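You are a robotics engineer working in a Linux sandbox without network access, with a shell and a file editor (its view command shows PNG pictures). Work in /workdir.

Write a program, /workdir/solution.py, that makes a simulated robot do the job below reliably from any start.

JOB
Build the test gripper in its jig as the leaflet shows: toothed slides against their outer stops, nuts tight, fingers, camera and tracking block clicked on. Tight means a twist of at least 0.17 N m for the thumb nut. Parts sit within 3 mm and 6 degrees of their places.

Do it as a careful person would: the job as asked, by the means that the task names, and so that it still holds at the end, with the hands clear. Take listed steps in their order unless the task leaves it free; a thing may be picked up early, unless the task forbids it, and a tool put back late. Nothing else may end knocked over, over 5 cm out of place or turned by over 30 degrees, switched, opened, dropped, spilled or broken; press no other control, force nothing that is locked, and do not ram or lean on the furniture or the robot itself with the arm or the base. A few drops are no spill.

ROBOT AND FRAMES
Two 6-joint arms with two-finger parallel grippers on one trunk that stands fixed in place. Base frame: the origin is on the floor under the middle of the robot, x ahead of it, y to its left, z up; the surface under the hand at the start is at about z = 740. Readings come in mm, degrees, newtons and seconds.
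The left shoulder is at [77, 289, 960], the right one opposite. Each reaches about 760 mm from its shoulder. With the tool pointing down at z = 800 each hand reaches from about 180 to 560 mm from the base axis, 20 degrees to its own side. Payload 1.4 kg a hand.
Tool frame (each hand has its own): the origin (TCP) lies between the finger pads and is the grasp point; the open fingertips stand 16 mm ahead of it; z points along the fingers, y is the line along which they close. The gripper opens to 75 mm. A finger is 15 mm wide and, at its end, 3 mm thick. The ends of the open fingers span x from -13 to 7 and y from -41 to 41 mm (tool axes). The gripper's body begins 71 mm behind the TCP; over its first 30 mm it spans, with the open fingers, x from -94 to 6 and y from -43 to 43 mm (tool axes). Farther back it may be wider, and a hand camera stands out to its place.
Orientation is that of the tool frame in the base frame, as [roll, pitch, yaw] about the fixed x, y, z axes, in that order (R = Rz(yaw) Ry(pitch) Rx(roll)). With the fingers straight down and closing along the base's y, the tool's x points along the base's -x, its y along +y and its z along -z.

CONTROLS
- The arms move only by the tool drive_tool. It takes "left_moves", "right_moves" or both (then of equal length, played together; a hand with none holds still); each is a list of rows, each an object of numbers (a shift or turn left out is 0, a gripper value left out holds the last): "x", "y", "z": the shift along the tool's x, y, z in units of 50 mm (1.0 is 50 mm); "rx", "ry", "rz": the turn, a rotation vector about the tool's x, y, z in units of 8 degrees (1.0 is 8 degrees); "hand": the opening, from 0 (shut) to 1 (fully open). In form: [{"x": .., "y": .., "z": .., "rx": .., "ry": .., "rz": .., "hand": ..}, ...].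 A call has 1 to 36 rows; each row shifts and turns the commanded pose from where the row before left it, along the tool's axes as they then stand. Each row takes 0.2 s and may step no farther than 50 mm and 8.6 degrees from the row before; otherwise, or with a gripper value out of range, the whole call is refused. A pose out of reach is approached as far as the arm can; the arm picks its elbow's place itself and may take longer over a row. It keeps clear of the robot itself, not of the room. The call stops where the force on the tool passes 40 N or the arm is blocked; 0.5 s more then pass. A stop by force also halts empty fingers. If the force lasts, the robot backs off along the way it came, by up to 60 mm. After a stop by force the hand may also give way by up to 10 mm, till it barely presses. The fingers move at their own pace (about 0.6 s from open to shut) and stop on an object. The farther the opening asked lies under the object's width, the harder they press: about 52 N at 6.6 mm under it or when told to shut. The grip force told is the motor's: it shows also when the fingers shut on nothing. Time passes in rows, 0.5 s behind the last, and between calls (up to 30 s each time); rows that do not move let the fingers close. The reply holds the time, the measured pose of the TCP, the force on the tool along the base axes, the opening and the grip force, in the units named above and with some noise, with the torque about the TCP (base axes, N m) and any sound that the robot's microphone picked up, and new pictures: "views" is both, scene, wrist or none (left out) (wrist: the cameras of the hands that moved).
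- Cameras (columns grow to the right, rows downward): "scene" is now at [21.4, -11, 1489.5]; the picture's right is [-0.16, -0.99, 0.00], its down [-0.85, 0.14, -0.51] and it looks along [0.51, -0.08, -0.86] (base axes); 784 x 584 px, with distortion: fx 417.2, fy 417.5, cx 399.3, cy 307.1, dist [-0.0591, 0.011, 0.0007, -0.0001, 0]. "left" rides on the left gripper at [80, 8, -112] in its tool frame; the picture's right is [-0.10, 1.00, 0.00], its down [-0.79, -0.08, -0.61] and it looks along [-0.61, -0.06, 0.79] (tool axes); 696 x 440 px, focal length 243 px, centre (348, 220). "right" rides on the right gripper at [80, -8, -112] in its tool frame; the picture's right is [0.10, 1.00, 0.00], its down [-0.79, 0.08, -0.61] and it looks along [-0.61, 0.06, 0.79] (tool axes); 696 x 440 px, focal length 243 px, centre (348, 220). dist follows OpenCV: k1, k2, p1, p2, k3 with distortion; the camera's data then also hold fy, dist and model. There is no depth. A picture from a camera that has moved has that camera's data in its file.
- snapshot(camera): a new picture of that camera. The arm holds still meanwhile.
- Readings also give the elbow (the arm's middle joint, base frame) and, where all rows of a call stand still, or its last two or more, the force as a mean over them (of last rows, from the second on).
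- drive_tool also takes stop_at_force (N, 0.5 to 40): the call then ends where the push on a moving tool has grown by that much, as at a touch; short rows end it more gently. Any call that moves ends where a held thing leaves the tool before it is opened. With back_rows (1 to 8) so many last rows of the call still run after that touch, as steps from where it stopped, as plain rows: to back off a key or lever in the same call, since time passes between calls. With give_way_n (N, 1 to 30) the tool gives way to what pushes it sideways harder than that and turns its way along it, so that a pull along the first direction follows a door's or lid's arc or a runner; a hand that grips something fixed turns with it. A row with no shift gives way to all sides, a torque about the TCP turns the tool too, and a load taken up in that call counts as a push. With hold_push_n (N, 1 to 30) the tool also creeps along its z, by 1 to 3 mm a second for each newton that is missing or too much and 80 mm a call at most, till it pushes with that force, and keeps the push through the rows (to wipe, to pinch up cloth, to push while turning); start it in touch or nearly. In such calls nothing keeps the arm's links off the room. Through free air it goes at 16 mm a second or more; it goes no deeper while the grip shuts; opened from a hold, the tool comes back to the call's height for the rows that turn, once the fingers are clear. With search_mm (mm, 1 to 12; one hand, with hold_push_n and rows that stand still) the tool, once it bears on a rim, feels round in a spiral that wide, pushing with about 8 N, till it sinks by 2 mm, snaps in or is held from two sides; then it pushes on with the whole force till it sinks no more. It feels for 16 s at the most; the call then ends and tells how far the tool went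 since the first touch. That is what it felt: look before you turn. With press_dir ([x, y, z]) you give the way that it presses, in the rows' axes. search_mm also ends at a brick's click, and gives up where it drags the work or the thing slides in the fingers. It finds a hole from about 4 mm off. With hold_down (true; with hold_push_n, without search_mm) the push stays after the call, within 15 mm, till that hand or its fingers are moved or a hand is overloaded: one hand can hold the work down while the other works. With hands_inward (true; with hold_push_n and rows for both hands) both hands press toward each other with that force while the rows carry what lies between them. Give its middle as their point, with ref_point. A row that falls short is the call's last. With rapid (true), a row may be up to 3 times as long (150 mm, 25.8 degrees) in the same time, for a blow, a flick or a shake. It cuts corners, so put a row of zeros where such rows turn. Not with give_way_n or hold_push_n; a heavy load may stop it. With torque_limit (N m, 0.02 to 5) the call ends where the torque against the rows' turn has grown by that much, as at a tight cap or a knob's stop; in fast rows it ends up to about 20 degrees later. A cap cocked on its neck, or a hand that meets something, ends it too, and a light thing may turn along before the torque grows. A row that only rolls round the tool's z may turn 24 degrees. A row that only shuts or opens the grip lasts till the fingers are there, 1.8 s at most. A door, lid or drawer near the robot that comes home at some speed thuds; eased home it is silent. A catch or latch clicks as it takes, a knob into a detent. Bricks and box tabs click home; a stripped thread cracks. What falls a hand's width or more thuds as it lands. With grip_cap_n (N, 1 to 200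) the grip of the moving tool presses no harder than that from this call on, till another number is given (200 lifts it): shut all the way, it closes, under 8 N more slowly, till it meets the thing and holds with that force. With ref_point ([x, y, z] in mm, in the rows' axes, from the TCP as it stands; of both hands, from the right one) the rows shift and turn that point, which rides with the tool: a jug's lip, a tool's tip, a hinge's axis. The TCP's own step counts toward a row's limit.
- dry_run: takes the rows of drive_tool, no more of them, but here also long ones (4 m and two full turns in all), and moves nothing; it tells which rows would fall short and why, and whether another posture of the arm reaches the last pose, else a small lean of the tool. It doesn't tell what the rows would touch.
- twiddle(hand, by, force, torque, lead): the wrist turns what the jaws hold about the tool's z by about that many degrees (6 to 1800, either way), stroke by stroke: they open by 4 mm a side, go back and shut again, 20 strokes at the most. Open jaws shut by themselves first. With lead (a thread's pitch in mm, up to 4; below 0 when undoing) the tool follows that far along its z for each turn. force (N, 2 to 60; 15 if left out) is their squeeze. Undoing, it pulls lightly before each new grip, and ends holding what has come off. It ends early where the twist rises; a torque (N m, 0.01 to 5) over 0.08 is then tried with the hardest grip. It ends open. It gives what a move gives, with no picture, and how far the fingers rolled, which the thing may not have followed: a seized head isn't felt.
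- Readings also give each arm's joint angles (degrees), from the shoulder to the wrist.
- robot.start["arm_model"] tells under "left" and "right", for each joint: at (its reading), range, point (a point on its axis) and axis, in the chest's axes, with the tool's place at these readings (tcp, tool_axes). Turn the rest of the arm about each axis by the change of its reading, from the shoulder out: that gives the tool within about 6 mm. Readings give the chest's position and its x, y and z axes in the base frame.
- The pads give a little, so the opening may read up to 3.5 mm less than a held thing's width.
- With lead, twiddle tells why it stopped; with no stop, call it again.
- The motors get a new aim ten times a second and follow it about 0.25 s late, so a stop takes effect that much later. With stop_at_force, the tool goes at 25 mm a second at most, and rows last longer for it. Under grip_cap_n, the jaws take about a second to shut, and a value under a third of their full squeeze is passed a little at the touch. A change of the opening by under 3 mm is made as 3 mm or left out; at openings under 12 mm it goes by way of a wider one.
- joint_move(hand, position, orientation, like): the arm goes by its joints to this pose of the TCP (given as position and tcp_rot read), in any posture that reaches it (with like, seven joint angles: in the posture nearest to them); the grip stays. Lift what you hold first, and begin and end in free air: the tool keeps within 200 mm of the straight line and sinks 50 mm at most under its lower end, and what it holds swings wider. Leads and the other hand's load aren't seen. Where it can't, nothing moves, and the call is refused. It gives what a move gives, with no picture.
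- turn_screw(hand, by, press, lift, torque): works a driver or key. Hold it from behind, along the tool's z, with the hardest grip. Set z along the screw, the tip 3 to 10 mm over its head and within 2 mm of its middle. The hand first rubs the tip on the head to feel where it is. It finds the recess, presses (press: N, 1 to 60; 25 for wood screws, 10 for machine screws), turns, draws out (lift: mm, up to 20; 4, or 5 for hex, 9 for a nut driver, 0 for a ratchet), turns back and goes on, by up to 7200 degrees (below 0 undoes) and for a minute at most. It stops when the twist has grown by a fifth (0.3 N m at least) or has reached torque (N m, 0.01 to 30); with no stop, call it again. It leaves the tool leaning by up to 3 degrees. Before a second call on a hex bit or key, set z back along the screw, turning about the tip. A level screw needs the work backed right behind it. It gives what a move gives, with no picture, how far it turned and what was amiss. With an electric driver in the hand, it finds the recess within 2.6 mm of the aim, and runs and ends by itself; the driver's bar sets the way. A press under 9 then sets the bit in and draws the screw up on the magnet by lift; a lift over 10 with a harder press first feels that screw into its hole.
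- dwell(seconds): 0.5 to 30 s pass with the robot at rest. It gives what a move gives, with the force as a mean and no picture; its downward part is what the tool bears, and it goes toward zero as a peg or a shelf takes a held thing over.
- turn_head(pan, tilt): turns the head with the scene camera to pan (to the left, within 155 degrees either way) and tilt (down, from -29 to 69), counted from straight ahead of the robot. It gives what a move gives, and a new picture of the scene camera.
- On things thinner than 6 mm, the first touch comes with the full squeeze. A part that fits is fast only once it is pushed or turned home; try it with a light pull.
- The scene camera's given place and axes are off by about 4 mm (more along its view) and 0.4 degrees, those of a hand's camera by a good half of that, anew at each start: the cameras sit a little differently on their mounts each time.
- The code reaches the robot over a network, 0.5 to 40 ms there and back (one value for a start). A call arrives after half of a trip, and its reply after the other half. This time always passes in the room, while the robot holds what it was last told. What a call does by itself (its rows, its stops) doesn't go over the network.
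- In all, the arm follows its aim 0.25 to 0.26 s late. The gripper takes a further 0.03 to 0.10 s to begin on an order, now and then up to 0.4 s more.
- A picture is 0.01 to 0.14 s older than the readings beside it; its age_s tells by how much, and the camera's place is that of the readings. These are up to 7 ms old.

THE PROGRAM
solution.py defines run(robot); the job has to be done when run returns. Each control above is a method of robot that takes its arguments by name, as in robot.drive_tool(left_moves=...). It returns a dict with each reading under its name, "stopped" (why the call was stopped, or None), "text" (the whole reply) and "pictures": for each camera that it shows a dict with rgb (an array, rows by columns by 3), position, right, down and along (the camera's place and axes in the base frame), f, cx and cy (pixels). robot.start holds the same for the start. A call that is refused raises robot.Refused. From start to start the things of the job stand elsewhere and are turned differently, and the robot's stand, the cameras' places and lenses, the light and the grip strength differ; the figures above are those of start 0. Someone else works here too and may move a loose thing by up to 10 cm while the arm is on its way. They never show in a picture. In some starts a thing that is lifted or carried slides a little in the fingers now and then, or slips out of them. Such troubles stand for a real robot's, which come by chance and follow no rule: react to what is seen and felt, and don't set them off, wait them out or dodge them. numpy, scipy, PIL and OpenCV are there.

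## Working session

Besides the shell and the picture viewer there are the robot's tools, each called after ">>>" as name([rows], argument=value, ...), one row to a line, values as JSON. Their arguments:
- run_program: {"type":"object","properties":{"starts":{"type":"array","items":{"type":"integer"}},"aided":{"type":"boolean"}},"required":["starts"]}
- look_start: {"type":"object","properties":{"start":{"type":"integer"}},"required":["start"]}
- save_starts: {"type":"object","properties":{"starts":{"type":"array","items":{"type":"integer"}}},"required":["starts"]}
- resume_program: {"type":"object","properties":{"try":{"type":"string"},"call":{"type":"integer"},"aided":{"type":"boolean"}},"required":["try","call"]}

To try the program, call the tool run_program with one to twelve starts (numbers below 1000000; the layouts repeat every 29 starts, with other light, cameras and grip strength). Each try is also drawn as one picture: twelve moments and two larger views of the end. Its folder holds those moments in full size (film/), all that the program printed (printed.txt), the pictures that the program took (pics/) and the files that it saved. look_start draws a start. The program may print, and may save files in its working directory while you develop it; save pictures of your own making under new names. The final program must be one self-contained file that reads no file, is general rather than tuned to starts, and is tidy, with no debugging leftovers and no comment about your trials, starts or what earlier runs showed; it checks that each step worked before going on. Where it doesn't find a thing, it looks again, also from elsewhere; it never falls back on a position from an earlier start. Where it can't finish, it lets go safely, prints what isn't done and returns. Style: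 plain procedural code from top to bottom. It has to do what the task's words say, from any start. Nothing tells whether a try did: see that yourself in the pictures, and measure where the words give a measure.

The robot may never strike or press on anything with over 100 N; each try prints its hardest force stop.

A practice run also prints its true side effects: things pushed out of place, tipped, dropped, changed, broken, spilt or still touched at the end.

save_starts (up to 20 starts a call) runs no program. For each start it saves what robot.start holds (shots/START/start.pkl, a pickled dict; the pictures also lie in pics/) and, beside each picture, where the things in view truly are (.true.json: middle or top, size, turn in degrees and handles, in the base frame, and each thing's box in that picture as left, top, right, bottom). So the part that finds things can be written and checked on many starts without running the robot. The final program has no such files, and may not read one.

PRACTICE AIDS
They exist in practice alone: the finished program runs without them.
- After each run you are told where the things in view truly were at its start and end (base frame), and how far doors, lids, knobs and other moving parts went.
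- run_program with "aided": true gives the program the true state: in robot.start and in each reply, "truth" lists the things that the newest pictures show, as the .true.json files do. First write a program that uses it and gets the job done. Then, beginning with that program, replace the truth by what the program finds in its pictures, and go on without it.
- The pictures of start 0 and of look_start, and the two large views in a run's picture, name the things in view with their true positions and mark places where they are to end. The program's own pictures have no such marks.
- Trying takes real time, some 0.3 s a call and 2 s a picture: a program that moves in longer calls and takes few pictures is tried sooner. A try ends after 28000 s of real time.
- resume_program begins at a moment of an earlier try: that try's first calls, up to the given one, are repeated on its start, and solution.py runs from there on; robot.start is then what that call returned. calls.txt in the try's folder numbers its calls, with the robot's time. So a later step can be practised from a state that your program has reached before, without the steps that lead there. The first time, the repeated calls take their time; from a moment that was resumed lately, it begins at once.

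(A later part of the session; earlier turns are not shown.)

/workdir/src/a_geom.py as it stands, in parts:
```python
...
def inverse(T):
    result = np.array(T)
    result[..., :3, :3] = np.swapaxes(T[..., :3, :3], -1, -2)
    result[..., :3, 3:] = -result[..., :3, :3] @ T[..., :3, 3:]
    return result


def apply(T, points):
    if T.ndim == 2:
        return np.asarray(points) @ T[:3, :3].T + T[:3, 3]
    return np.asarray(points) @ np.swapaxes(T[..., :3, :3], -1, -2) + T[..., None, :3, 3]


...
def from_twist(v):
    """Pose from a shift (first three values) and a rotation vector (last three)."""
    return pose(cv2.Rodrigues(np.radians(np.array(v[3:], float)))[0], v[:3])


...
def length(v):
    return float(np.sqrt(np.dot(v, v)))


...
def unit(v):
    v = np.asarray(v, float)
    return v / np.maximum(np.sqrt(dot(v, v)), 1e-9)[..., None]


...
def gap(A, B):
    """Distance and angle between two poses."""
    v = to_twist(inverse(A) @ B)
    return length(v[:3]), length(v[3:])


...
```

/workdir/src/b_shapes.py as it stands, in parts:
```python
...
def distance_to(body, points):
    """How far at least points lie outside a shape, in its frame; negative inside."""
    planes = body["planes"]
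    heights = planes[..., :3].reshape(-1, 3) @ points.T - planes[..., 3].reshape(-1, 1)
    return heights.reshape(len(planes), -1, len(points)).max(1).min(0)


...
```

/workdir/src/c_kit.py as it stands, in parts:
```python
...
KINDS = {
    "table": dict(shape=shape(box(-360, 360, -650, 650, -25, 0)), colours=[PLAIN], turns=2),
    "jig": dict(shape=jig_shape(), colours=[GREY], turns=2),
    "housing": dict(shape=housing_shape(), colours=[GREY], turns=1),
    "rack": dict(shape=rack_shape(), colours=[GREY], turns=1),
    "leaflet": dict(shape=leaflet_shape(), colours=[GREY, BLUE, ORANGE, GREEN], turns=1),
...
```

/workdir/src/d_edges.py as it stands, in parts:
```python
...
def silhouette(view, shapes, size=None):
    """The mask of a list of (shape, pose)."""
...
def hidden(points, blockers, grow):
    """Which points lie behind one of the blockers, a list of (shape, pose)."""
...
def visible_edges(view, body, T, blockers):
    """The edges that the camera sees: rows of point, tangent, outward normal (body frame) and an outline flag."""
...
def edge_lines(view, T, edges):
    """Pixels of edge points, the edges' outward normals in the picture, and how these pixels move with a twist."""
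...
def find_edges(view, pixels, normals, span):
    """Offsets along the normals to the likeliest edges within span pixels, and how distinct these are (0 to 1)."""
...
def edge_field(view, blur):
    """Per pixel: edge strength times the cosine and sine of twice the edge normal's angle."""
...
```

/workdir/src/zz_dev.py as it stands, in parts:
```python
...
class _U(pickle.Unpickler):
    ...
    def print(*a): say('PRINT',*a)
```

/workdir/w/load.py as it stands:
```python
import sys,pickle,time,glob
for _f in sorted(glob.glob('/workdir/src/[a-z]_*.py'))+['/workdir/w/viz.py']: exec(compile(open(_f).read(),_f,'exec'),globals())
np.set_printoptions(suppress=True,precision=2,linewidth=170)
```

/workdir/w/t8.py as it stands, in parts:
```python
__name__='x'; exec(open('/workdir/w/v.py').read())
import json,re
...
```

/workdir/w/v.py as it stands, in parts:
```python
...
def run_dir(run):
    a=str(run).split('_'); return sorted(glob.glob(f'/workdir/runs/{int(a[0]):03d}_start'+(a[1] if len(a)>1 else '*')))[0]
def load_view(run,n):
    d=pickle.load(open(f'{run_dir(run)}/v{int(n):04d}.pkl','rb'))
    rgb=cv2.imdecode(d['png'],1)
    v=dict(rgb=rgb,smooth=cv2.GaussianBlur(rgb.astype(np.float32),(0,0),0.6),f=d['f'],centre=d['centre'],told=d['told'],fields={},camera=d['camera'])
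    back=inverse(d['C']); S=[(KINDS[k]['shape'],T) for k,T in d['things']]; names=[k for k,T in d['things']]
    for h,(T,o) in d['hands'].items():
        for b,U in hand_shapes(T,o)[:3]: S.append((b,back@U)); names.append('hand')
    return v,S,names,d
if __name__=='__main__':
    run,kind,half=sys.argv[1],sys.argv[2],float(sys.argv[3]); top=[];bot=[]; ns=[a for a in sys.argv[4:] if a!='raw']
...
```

View /workdir/w/a.png

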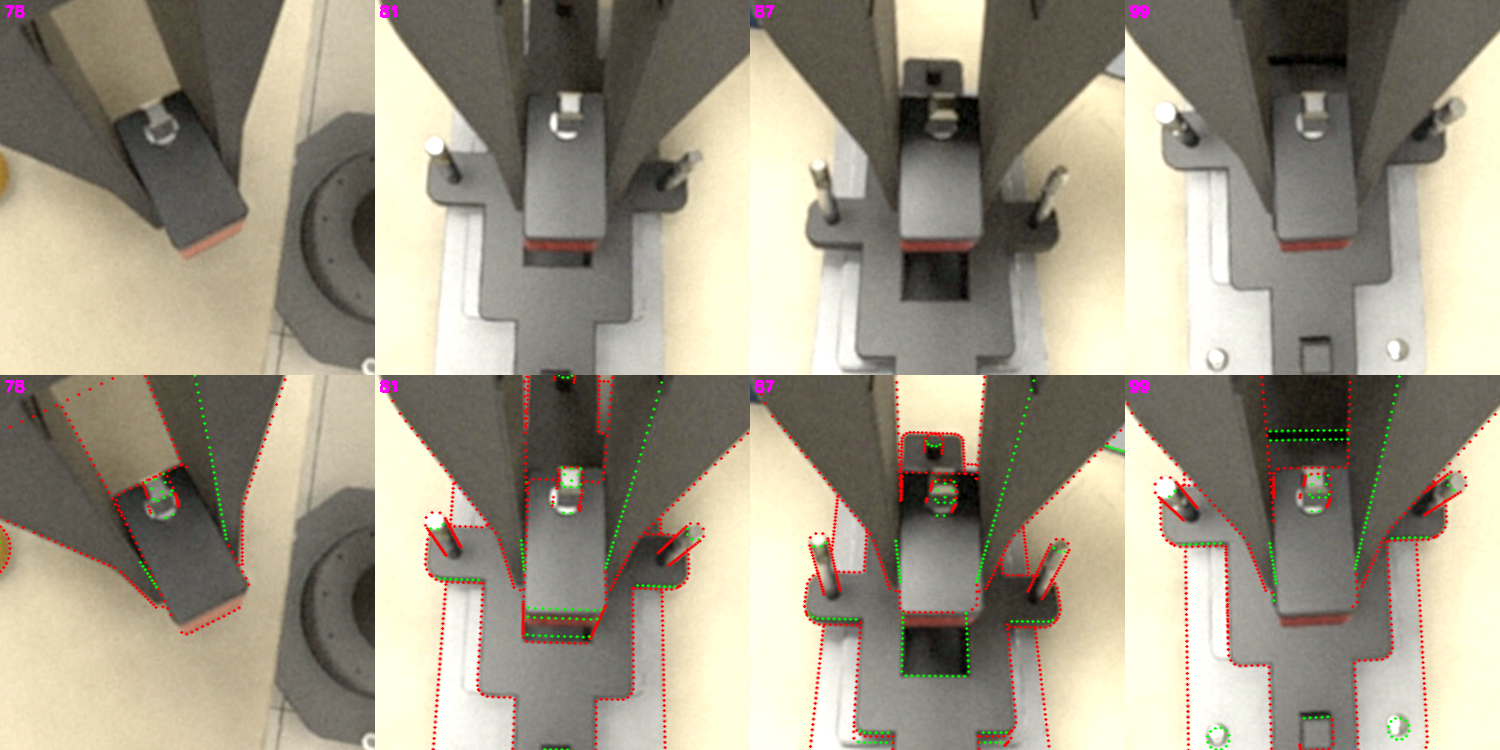

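```bash
cd /workdir && cat > w/t2.py <<'EOF'
import re
exec(open('/workdir/w/v.py').read().split("if __name__")[0])
def sameness(v0,v1,S,i,names):
    own=silhouette(v1,[S[i]]); jaws=silhouette(v1,[p for p,k in zip(S,names) if k=='hand' and length(p[1][:3,3])<200])
    b,T=S[i]; px=np.argwhere(cv2.dilate(own,np.ones((3,3),np.uint8)))
    rays=unit(np.c_[(px[:,::-1]-v1['centre'])/v1['f'],np.ones(len(px))])
    keep=~hidden(rays*length(apply(T,b['centre'])),[p for p,k in zip(S,names) if k=='hand'],1.0)
    px=px[keep]
    a,c=(edge_field(v,1.5)[tuple(px.T)].ravel() for v in (v0,v1))
    return a@c/np.sqrt((a@a)*(c@c)+1e-9)
rows=[]
for run in ['49_15','49_19','49_12','49_14','47_1','47_2','47_4','47_5']:
    d=run_dir(run); L=open(d+'/out.txt').read().split('\n'); have=sorted(int(f[-8:-4]) for f in glob.glob(d+'/v*.pkl'))
    slid={}; hov=[]; kind=None
    for l in L:
        m=re.match(r'\[(\d+) ',l)
        if not m: continue
        n=int(m[1])
        if 'SLID' in l: slid[n]=l.split('SLID')[1]
        if ' hover ' in l or ' dip ' in l: hov.append(n)
    base=[]
    for n in sorted(set(list(slid)+hov[::6])):
        if n not in have: continue
        v1,S,names,dd=load_view(run,n); v0=load_view(run,have[have.index(n)-1])[0]
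        if v0['camera']!=v1['camera'] or v1['camera']=='scene': continue
        tcp=(inverse(dd['C'])@dd['hands'][dd['camera']][0])[:3,3]
        i=min([j for j,k in enumerate(names) if k in KINDS and 'grips' in KINDS[k]],key=lambda j:distance_to(S[j][0],apply(inverse(S[j][1]),tcp)[None])[0])
        c=sameness(v0,v1,S,i,names)
        if n in slid:
            if names[i]!='tip' or n<990: print(run,n,names[i],round(c,2),re.sub(r'(\.\d\d)\d+',r'\1',slid[n]))
        else: base.append((round(c,2),names[i]))
    print(run,'base',sorted(base)[:6],np.median([b[0] for b in base]))
EOF
python3 w/t2.py 2>&1 | cut -c1-170 | awk '!(/49_15/ && ++k>22 && !/base/)'
```

```text
49_15 81 servo 0.61  servo [  5.96  -0.3   -5.79  -0.4  -11.38  -0.18] 0.45 0.56
49_15 84 servo 0.61  servo [ 4.01 -0.12 -5.21 -0.3  -6.18 -0.08] 0.49 0.57
49_15 87 servo 0.71  servo [-15.33  -0.49   6.91  -0.37  23.2    0.9 ] 0.4 0.52
49_15 91 servo 0.98  servo [ 0.05  0.17  4.48 -0.08 -0.23  0.11] 0.48 0.62
49_15 191 servo 0.97  servo [ 2.17 -0.03 -0.77 -0.22 -4.55 -0.31] 0.52 0.57
49_15 200 servo 0.96  servo [-2.04  0.    1.04  0.09  4.49  0.37] 0.57 0.62
49_15 206 servo 0.97  servo [ 2.39 -0.03 -1.17 -0.09 -4.74 -0.27] 0.52 0.59
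49_15 215 servo 0.95  servo [-2.08 -0.04  1.6   0.05  4.47  0.26] 0.57 0.63
49_15 244 servo 0.81  servo [ 1.25 -0.03 -0.95 -0.02 -2.03 -0.09] 0.54 0.62
49_15 878 deck 0.4  deck [ 0.98  0.1  -2.4   0.05 -4.08 -0.33] 0.21 0.51
49_15 1029 deck 0.86  deck [ 0.16  0.18 -5.91  0.21  1.37  0.4 ] 0.14 0.51
49_15 base [(np.float32(0.55), 'servo'), (np.float32(0.78), 'deck'), (np.float32(0.79), 'deck'), (np.float32(0.79), 'deck'), (np.float32(0.8), 'deck'), (np.float32(0.86),
49_19 84 servo 0.61  servo [  0.04  -5.58  -1.53 -11.44   0.02  -0.09] 0.47 0.66
49_19 233 cover 0.51  cover [ 0.    0.01  0.12 -0.96  0.64 -0.11] 0.61 0.72
49_19 667 block 0.85  block [-4.13  0.03  0.98  0.05 10.13  0.06] 0.71 0.77
49_19 670 block 0.93  block [ 4.07  0.07  0.07  0.11 -9.72  0.17] 0.72 0.83
49_19 base [(np.float32(0.77), 'servo'), (np.float32(0.83), 'tip'), (np.float32(0.86), 'nut'), (np.float32(0.92), 'deck'), (np.float32(0.97), 'finger'), (np.float32(0.97)
49_12 base [(np.float32(0.29), 'block'), (np.float32(0.89), 'nut'), (np.float32(0.91), 'servo'), (np.float32(0.91), 'tip'), (np.float32(0.95), 'slide'), (np.float32(0.96)
49_14 base [(np.float32(0.85), 'servo')] 0.85
47_1 574 block 0.28  block [-0.14 -1.23 -1.8  -0.83  0.06 -0.17] 0.35 0.70
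47_1 716 finger 0.85  finger [ 0.03  0.03 -0.69 -0.01  0.1   0.01] 0.75 0.80
47_1 980 tip 0.87  tip [ 0.06  0.9   0.31  6.38  0.23 -0.3 ] 0.79 0.85
47_1 base [(np.float32(0.75), 'cover'), (np.float32(0.75), 'tip'), (np.float32(0.76), 'tip'), (np.float32(0.83), 'tip'), (np.float32(0.84), 'finger'), (np.float32(0.85), 
47_2 139 card 0.79  card [-0.11  1.16  2.2   2.68  0.41 -0.36] 0.70 0.76
47_2 149 card 0.87  card [ 0.   -0.91 -0.92 -0.45  0.04 -0.02] 0.66 0.82
47_2 206 pinion 0.56  pinion [ 1.73  0.23  0.32  1.11 -8.58  4.26] 0.52 0.58
47_2 440 nut 0.31  nut [ 0.59 -0.93  1.57  0.05  0.03 -0.  ] 0.17 0.79
47_2 792 block 0.9  block [ 0.95 -0.02  0.62  0.2  -3.58  0.25] 0.76 0.83
47_2 934 finger 0.66  finger [-0.03  0.46  2.19  0.76  0.45 -0.63] 0.54 0.83
47_2 base [(np.float32(0.6), 'pinion'), (np.float32(0.67), 'pinion'), (np.float32(0.67), 'pinion'), (np.float32(0.7), 'pinion'), (np.float32(0.74), 'card'), (np.float32(0
47_4 156 deck 0.58  deck [-0.52 -2.13 -0.7  -0.43  0.19  0.55] 0.60 0.67
47_4 185 pinion 0.43  pinion [-0.91 -0.06 -1.42 -0.26  3.2   0.24] 0.47 0.55
47_4 832 tip 0.41  tip [ 0.02 -0.97  1.85 -0.38 -0.12 -0.03] 0.16 0.64
47_4 1063 finger -0.03  tip [ 0.05 -1.47  1.55 -7.24 -0.34  0.14] 0.50 0.59
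47_4 1065 finger 0.36  tip [ 0.21 -0.67 -6.59 -8.06 -0.36 -0.02] 0.46 0.65
47_4 1069 finger 0.24  tip [-0.07 -0.01  5.75  1.45  0.39  0.24] 0.44 0.66
47_4 1079 finger 0.52  tip [-0.02  0.78  3.14  4.08 -0.1   0.29] 0.44 0.55
47_4 1083 finger 0.72  tip [-0.02  0.35 -1.92  6.8   0.38 -0.06] 0.48 0.59
47_4 1085 finger 0.11  tip [-0.01 -1.89  8.48 -6.09 -0.48 -0.06] 0.41 0.65
47_4 1091 finger 0.94  tip [ 0.02 -0.69  1.25  0.17 -0.24  0.03] 0.47 0.68
47_4 base [(np.float32(0.45), 'finger'), (np.float32(0.67), 'card'), (np.float32(0.83), 'servo'), (np.float32(0.89), 'tip'), (np.float32(0.9), 'tip'), (np.float32(0.91), 
47_5 114 card 0.02  card [-0.34 -0.87 -1.41  0.4   0.14  2.14] 0.56 0.72
47_5 189 card 0.72  card [ 0.25 -1.17 -1.75 -5.43 -0.16 -1.45] 0.65 0.74
47_5 base [(np.float32(0.67), 'servo'), (np.float32(0.71), 'card'), (np.float32(0.71), 'card'), (np.float32(0.74), 'card'), (np.float32(0.75), 'card'), (np.float32(0.87),
```

```bash
cd /workdir && cat > w/t2.py <<'EOF'
import re
exec(open('/workdir/w/v.py').read().split("if __name__")[0])
def strengths(view,T,edges):
    pixels,n,_=edge_lines(view,T,edges); offsets,distinct=find_edges(view,pixels,n,1.5)
    return distinct*np.exp(-(offsets/0.9)**2)
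def held_index(S,names,dd,kind):
    tcp=(inverse(dd['C'])@dd['hands'][dd['camera']][0])[:3,3]
    return min([j for j,k in enumerate(names) if k==kind],key=lambda j:distance_to(S[j][0],apply(inverse(S[j][1]),tcp)[None])[0])
for d in sorted(glob.glob('/workdir/runs/04[79]_start*')):
    run=d.split('/')[-1].replace('_start','_')
    if not glob.glob(d+'/v*.pkl'): continue
    L=open(d+'/out.txt').read().split('\n'); have=sorted(int(f[-8:-4]) for f in glob.glob(d+'/v*.pkl'))
    slid={}
    for l in L:
        m=re.match(r'\[(\d+) .*SLID (\w+) \[(.*)\] (\S+) (\S+)',l)
        if m: slid[int(m[1])]=(m[2],np.array(m[3].split(),float),float(m[4]),float(m[5]))
    for n,(kind,tw,m0,m1) in slid.items():
        if n not in have or (kind=='tip' and n>990): continue
        v1,S,names,dd=load_view(run,n); v0,S0,names0,dd0=load_view(run,have[have.index(n)-1])
        try: i=held_index(S,names,dd,kind); j=held_index(S0,names0,dd0,kind)
        except ValueError: continue
        b,T=S[i]; T=T@inverse(from_twist(tw))
        if gap(T,S0[j][1])[0]<1.0: T=S0[j][1]
        e=visible_edges(v1,b,T,S[:i]+S[i+1:]); e=e[np.abs(edge_lines(v1,T,e)[2]@tw)>1.2]
        if len(e)<2: print(run,n,kind,'few',tw); continue
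        f0,f1=strengths(v0,S0[j][1],e),strengths(v1,T,e)
        print(run,n,kind,len(e),'before %.2f kept %.2f'%(f0.mean(),np.minimum(f0,f1).sum()/(f0.sum()+1e-9)),tw.round(1),'%.2f %.2f'%(m0,m1))
EOF
python3 w/t2.py 2>&1 | cut -c1-130
```

```text
047_1 574 block 57 before 0.67 kept 0.23 [-0.1 -1.2 -1.8 -0.8  0.1 -0.2] 0.36 0.70
047_1 716 finger 9 before 0.59 kept 0.38 [ 0.   0.  -0.7 -0.   0.1  0. ] 0.76 0.81
047_1 980 tip 8 before 0.77 kept 0.26 [ 0.1  0.9  0.3  6.4  0.2 -0.3] 0.79 0.86
047_2 139 card 12 before 0.51 kept 0.92 [-0.1  1.2  2.2  2.7  0.4 -0.4] 0.70 0.77
047_2 149 card 12 before 0.34 kept 0.99 [ 0.  -0.9 -0.9 -0.4  0.  -0. ] 0.66 0.82
047_2 206 pinion 81 before 0.53 kept 0.33 [ 1.7  0.2  0.3  1.1 -8.6  4.3] 0.53 0.59
047_2 440 nut 71 before 0.81 kept 0.18 [ 0.6 -0.9  1.6  0.   0.  -0. ] 0.17 0.79
047_2 792 block 13 before 0.61 kept 0.87 [ 1.  -0.   0.6  0.2 -3.6  0.2] 0.77 0.84
047_2 934 finger 41 before 0.57 kept 0.31 [-0.   0.5  2.2  0.8  0.4 -0.6] 0.55 0.84
047_3 577 block 21 before 0.59 kept 0.35 [-0.6 -0.1 -0.9  0.   3.4 -0.6] 0.71 0.80
047_4 156 deck 250 before 0.40 kept 0.24 [-0.5 -2.1 -0.7 -0.4  0.2  0.6] 0.60 0.68
047_4 185 pinion 61 before 0.62 kept 0.47 [-0.9 -0.1 -1.4 -0.3  3.2  0.2] 0.47 0.56
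047_4 832 tip 25 before 0.63 kept 0.08 [ 0.  -1.   1.8 -0.4 -0.1 -0. ] 0.17 0.65
047_5 114 card 21 before 0.47 kept 0.53 [-0.3 -0.9 -1.4  0.4  0.1  2.1] 0.57 0.73
047_5 189 card 4 before 0.93 kept 0.36 [ 0.2 -1.2 -1.8 -5.4 -0.2 -1.4] 0.66 0.75
049_13 81 servo 57 before 0.61 kept 0.14 [ 0.4  0.1 -4.5  0.1 -2.6  0.1] 0.41 0.77
049_13 102 servo 22 before 0.52 kept 0.78 [-1.7 -0.5 -1.6 -0.3  2.9 -0.4] 0.59 0.76
049_13 176 deck 111 before 0.87 kept 0.12 [-0.6  0.1 -1.9 -0.1  2.7  0.2] 0.51 0.77
049_15 81 servo 43 before 0.55 kept 0.46 [  6.   -0.3  -5.8  -0.4 -11.4  -0.2] 0.45 0.56
049_15 84 servo 81 before 0.41 kept 0.53 [ 4.  -0.1 -5.2 -0.3 -6.2 -0.1] 0.49 0.57
049_15 87 servo 83 before 0.42 kept 0.57 [-15.3  -0.5   6.9  -0.4  23.2   0.9] 0.40 0.52
049_15 91 servo 33 before 0.15 kept 0.69 [ 0.   0.2  4.5 -0.1 -0.2  0.1] 0.48 0.62
049_15 191 servo 15 before 0.23 kept 0.92 [ 2.2 -0.  -0.8 -0.2 -4.6 -0.3] 0.52 0.57
049_15 200 servo 26 before 0.33 kept 0.69 [-2.   0.   1.   0.1  4.5  0.4] 0.57 0.62
049_15 206 servo 14 before 0.13 kept 0.85 [ 2.4 -0.  -1.2 -0.1 -4.7 -0.3] 0.52 0.59
049_15 215 servo 24 before 0.42 kept 0.70 [-2.1 -0.   1.6  0.   4.5  0.3] 0.57 0.63
049_15 244 servo 10 before 0.82 kept 0.41 [ 1.2 -0.  -1.  -0.  -2.  -0.1] 0.54 0.62
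049_15 878 deck 327 before 0.39 kept 0.15 [ 1.   0.1 -2.4  0.  -4.1 -0.3] 0.21 0.51
049_15 1029 deck 441 before 0.08 kept 0.45 [ 0.2  0.2 -5.9  0.2  1.4  0.4] 0.14 0.51
049_16 159 pinion 32 before 0.22 kept 0.78 [-3.2  0.2 -0.5 -0.2  8.8  0.1] 0.45 0.57
049_16 174 slide 22 before 0.39 kept 0.35 [ 2.4 -0.5  0.1 -0.5 -4.  -0.3] 0.33 0.66
049_19 84 servo 36 before 0.26 kept 0.62 [  0.   -5.6  -1.5 -11.4   0.   -0.1] 0.47 0.66
049_19 233 cover 73 before 0.26 kept 0.27 [ 0.   0.   0.1 -1.   0.6 -0.1] 0.61 0.72
049_19 667 block 34 before 0.55 kept 0.60 [-4.1  0.   1.   0.  10.1  0.1] 0.71 0.77
049_19 670 block 11 before 0.75 kept 0.89 [ 4.1  0.1  0.1  0.1 -9.7  0.2] 0.72 0.83
```

```bash
cd /workdir && sed -n '/CHECKPOINT s1 /,$p' runs/049_start15/out.txt | grep -v '   look \|hover\|recognise\|at grasp' | sed -E 's/ t[0-9]+ r[0-9]+\]/]/' | cut -c1-150 | awk 'NR<34 || /plan|PRINT/' | head -56
```

```text
[281] CHECKPOINT s1 call 281
[283]   seated? True [221.03  69.6   -4.77  -0.42  -2.77  -0.04]
[283] driver card plan right chain 1 cost 28.1 w 8 26 20 grip [ 0.  0. 31.] tcp [-0.   -8.22 38.46] lean 40 q [ 48.  66.  51.  36. 117.  41.]
[291]   width 7.0 8 57.7 [-1.97  0.05 -0.05 -0.12 -0.1  -0.15]
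[293]   in hand True [ 0.68 -0.84 -1.2   0.27 -1.05 -0.21] [0.28 0.7  0.48 1.   0.47 0.46]
[300]   dip [-0.02  0.07 20.01  0.52 -0.36  0.03]
[302]   pushed 0 [ 0.04 -0.15  2.47  0.27 -0.4  -0.03] [3.1 2.4 1.6]
[305]   seated? True [ 0.   -0.12  0.31  0.28 -0.28  0.22]
[305] PRINT The driver card is in place.
[305] CHECKPOINT s2 call 305
[311]   seated? None [ 180.17   88.59  -10.    118.55 -135.32   -0.05]
[311] guide deck plan left chain 2 cost 14.2 w 20 38 38 grip [ 0. 38. 15.] tcp [ 0.   43.7   2.13] lean 60 q [ 35.  25. 122.  45. 150. 100.]
[319]   width 19.6 20 57.5 [ 0.14 -0.37  0.7   0.1   0.1  -0.01]
[321]   in hand True [ 0.53  0.27 -0.57 -0.24  0.27  0.8 ] [0.25 0.25 0.38 0.34 0.31 0.24]
[328]   set down False [-0.44  1.11  0.25  0.13 -0.02 -0.23]
[328] PRINT Trouble: no way was found to take the guide deck.
[333]   seated? None [167.69 167.21  10.87  66.34  62.85  26.64]
[333] guide deck plan left chain 2 cost 5.4 w 20 38 38 grip [ 0. 38. 15.] tcp [ 0.   48.85 17.35] lean 20 q [ 30.  29. 109.  46.  70.  91.]
[339]   width 19.6 20 57.7 [ 0.35 -0.18  0.73  0.14  0.23 -0.21]
[341]   in hand True [-0.15  0.44  1.53 -0.61  0.1  -0.15] [0.25 0.52 0.28 0.29 0.29 0.36]
[348]   set down True [-0.81  0.82  0.31  0.43 -0.23  0.08]
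[348] guide deck plan left chain 1 cost 10.7 w 20 38 38 grip [ 0. 38. 15.] tcp [-0.   44.29 20.16] lean 40 q [ 34.  35. 111.   3. 111.  27.]
[356]   width 19.6 20 57.7 [ 0.02  0.28 -0.11 -0.04  0.02 -0.12]
[358]   in hand True [-0.05 -0.01 -0.04 -0.41  0.11 -0.1 ] [0.22 0.44 0.31 0.29 0.27 0.33]
[369]   dip [-0.46 -0.35 31.26 -0.04 -0.08  0.05]
[371]   pushed 0 [-0.41 -0.77 12.11 -0.67 -0.09  0.18] [-4.1  2.4  7.2]
[373]   pushed 6 [-0.09 -1.13 12.14 -1.37 -0.36  0.38] [-6.8  2.7  8.8]
[375]   pushed 8 [-0.14 -0.93 12.32 -1.5  -0.48  0.45] [-5.1  3.2  6.4]
[380]   dip [ 0.07 -0.18 31.1  -0.12 -0.12  0.07]
[382]   pushed 0 [-0.33 -1.04 12.01 -0.71  0.11  0.17] [-5.   2.1  7.7]
[384]   pushed 6 [-0.21 -1.3  12.04 -1.12 -0.13  0.32] [-6.7  2.4  7.9]
[386]   pushed 8 [-0.24 -1.21 12.02 -1.1  -0.14  0.37] [-7.1  3.3  8.5]
[393]   dip [-0.39  0.56 31.01 -0.11  0.12  0.13]
[502] PRINT Trouble: the guide deck does not go in.
[518] guide deck plan left chain 1 cost 8.7 w 54 72 72 grip [28.  0. 15.] tcp [27.91 -0.   23.14] lean 10 q [ 15.  53.  73.  55.  80. 105.]
[676] PRINT Trouble: the guide deck does not go in.
[688] guide deck plan right chain 1 cost 9.8 w 20 38 38 grip [  0. -38.  15.] tcp [ -0.   -44.29  20.16] lean 40 q [ 49.  54.  74.  25. 118.  42.]
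[827] PRINT Trouble: the guide deck does not go in.
[839] guide deck plan left chain 1 cost 8.9 w 54 72 72 grip [28.  0. 15.] tcp [22.7  -0.   21.18] lean 30 q [ 24.  55.  68.  48.  63. -63.]
[978] PRINT Trouble: the guide deck does not go in.
[990] guide deck plan left chain 1 cost 17.9 w 54 72 72 grip [-28.   0.  15.] tcp [-22.7    0.    21.18] lean 30 q [ 24.  55.  67.  48.  63. -63.]
[1139] PRINT Trouble: the guide deck does not go in.
[1151] guide deck plan left chain 1 cost 18.3 w 54 72 72 grip [28.  0. 15.] tcp [35.85 -0.   26.69] lean 40 q [ 6. 55. 82. 42. 50. 98.]
[1286] PRINT Trouble: the guide deck does not go in.
[1286] PRINT Stopped, as too many tries have failed. Not done: guide deck, pinion, left slide, right slide, cover, far thumb nut, near thumb nut, trac
```

```bash
cd /workdir && python3 w/v.py 49_15 servo 60 281 305 530 700 2>&1 | tail -1; grep -a '^\[\(281\|305\|375\|530\|700\) ' runs/049_start15/out.txt | grep look | cut -c1-150; ls runs/049_start15/v05[23]*.pkl runs/049_start15/v070*.pkl | xargs -n1 basename | tr '\n' ' '; grep -a 'pushed 8' runs/049_start15/out.txt | awk 'NR>12 && NR%5==0' | cut -c1-120
```

```text
FileNotFoundError: [Errno 2] No such file or directory: '/workdir/runs/049_start15/v0530.pkl'
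[281 t477 r476]   look left hous66 jig?39 rack65 serv46 nut74 nut73 [3.64, 3.63] 
[305 t512 r499]   look right hous74 jig69 rack66 deck90 cove87 serv71 card87 
[375 t636 r588]   look left hous50 jig61 rack61 deck54 cove67 serv?17 card?42 pini59 nut80 [4.91, 4.91] 
v0521.pkl v0523.pkl v0526.pkl v0529.pkl v0531.pkl v0533.pkl v0535.pkl v0537.pkl v0539.pkl v0702.pkl v0704.pkl v0706.pkl v0708.pkl [399 t672 r626]   pushed 8 [-0.3  -1.18 12.03 -0.97 -0.1   0.45] [-5.8  3.1  9. ]
[480 t788 r746]   pushed 8 [-0.33 -1.1  12.14 -1.1  -0.43  0.57] [-5.9  2.7  8.1]
[576 t941 r880]   pushed 8 [-0.84 -0.21 11.47 -0.09  1.05 -0.01] [-2.4  2.2  4.3]
[647 t1042 r980]   pushed 8 [-0.93 -0.17 11.97  0.05  1.33 -0.  ] [1.6 1.5 4.9]
[738 t1192 r1113]   pushed 8 [-0.13  0.77 11.75  1.74 -1.37  0.13] [-3.4 -0.6  3.8]
[864 t1382 r1301]   pushed 8 [ 0.36  0.41 12.39 -0.17 -0.5   0.49] [-2.3  1.3  4.4]
[923 t1468 r1382]   pushed 8 [ 0.13  0.25 12.3   0.81 -0.6   0.55] [-0.3  1.7  5.8]
[1039 t1643 r1518]   pushed 8 [ 0.04 -0.33 12.27  0.08  0.45  0.56] [-1.1  1.3  5.7]
[1110 t1743 r1597]   pushed 8 [-0.28 -0.06 11.82 -0.19  0.37  0.44] [-5.9  3.2  4.6]
[1198 t1879 r1694]   pushed 8 [-0.8  -0.27 11.73  0.22  1.87  0.2 ] [-1.2  2.6  3.4]
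[1279 t1994 r1792]   pushed 8 [-0.81 -0.25 11.73  0.08  2.02  0.27] [-1.4  2.2  3.6]
```

```bash
cd /workdir && wc -l src/*.py && ls runs | tail -20
```

```text
   151 src/a_geom.py
   202 src/b_shapes.py
   241 src/c_kit.py
   187 src/d_edges.py
   112 src/e_arm.py
   277 src/f_world.py
   208 src/g_find.py
   158 src/h_move.py
   262 src/i_look.py
   153 src/j_plan.py
   278 src/k_work.py
    73 src/l_nuts.py
   204 src/m_job.py
    56 src/zz_dev.py
  2562 total
045_start0
046_start0
047_start0
047_start1
047_start2
047_start3
047_start4
047_start5
047_start6
047_start7
048_start0
048_start1
049_start12
049_start13
049_start14
049_start15
049_start16
049_start17
049_start18
049_start19
```

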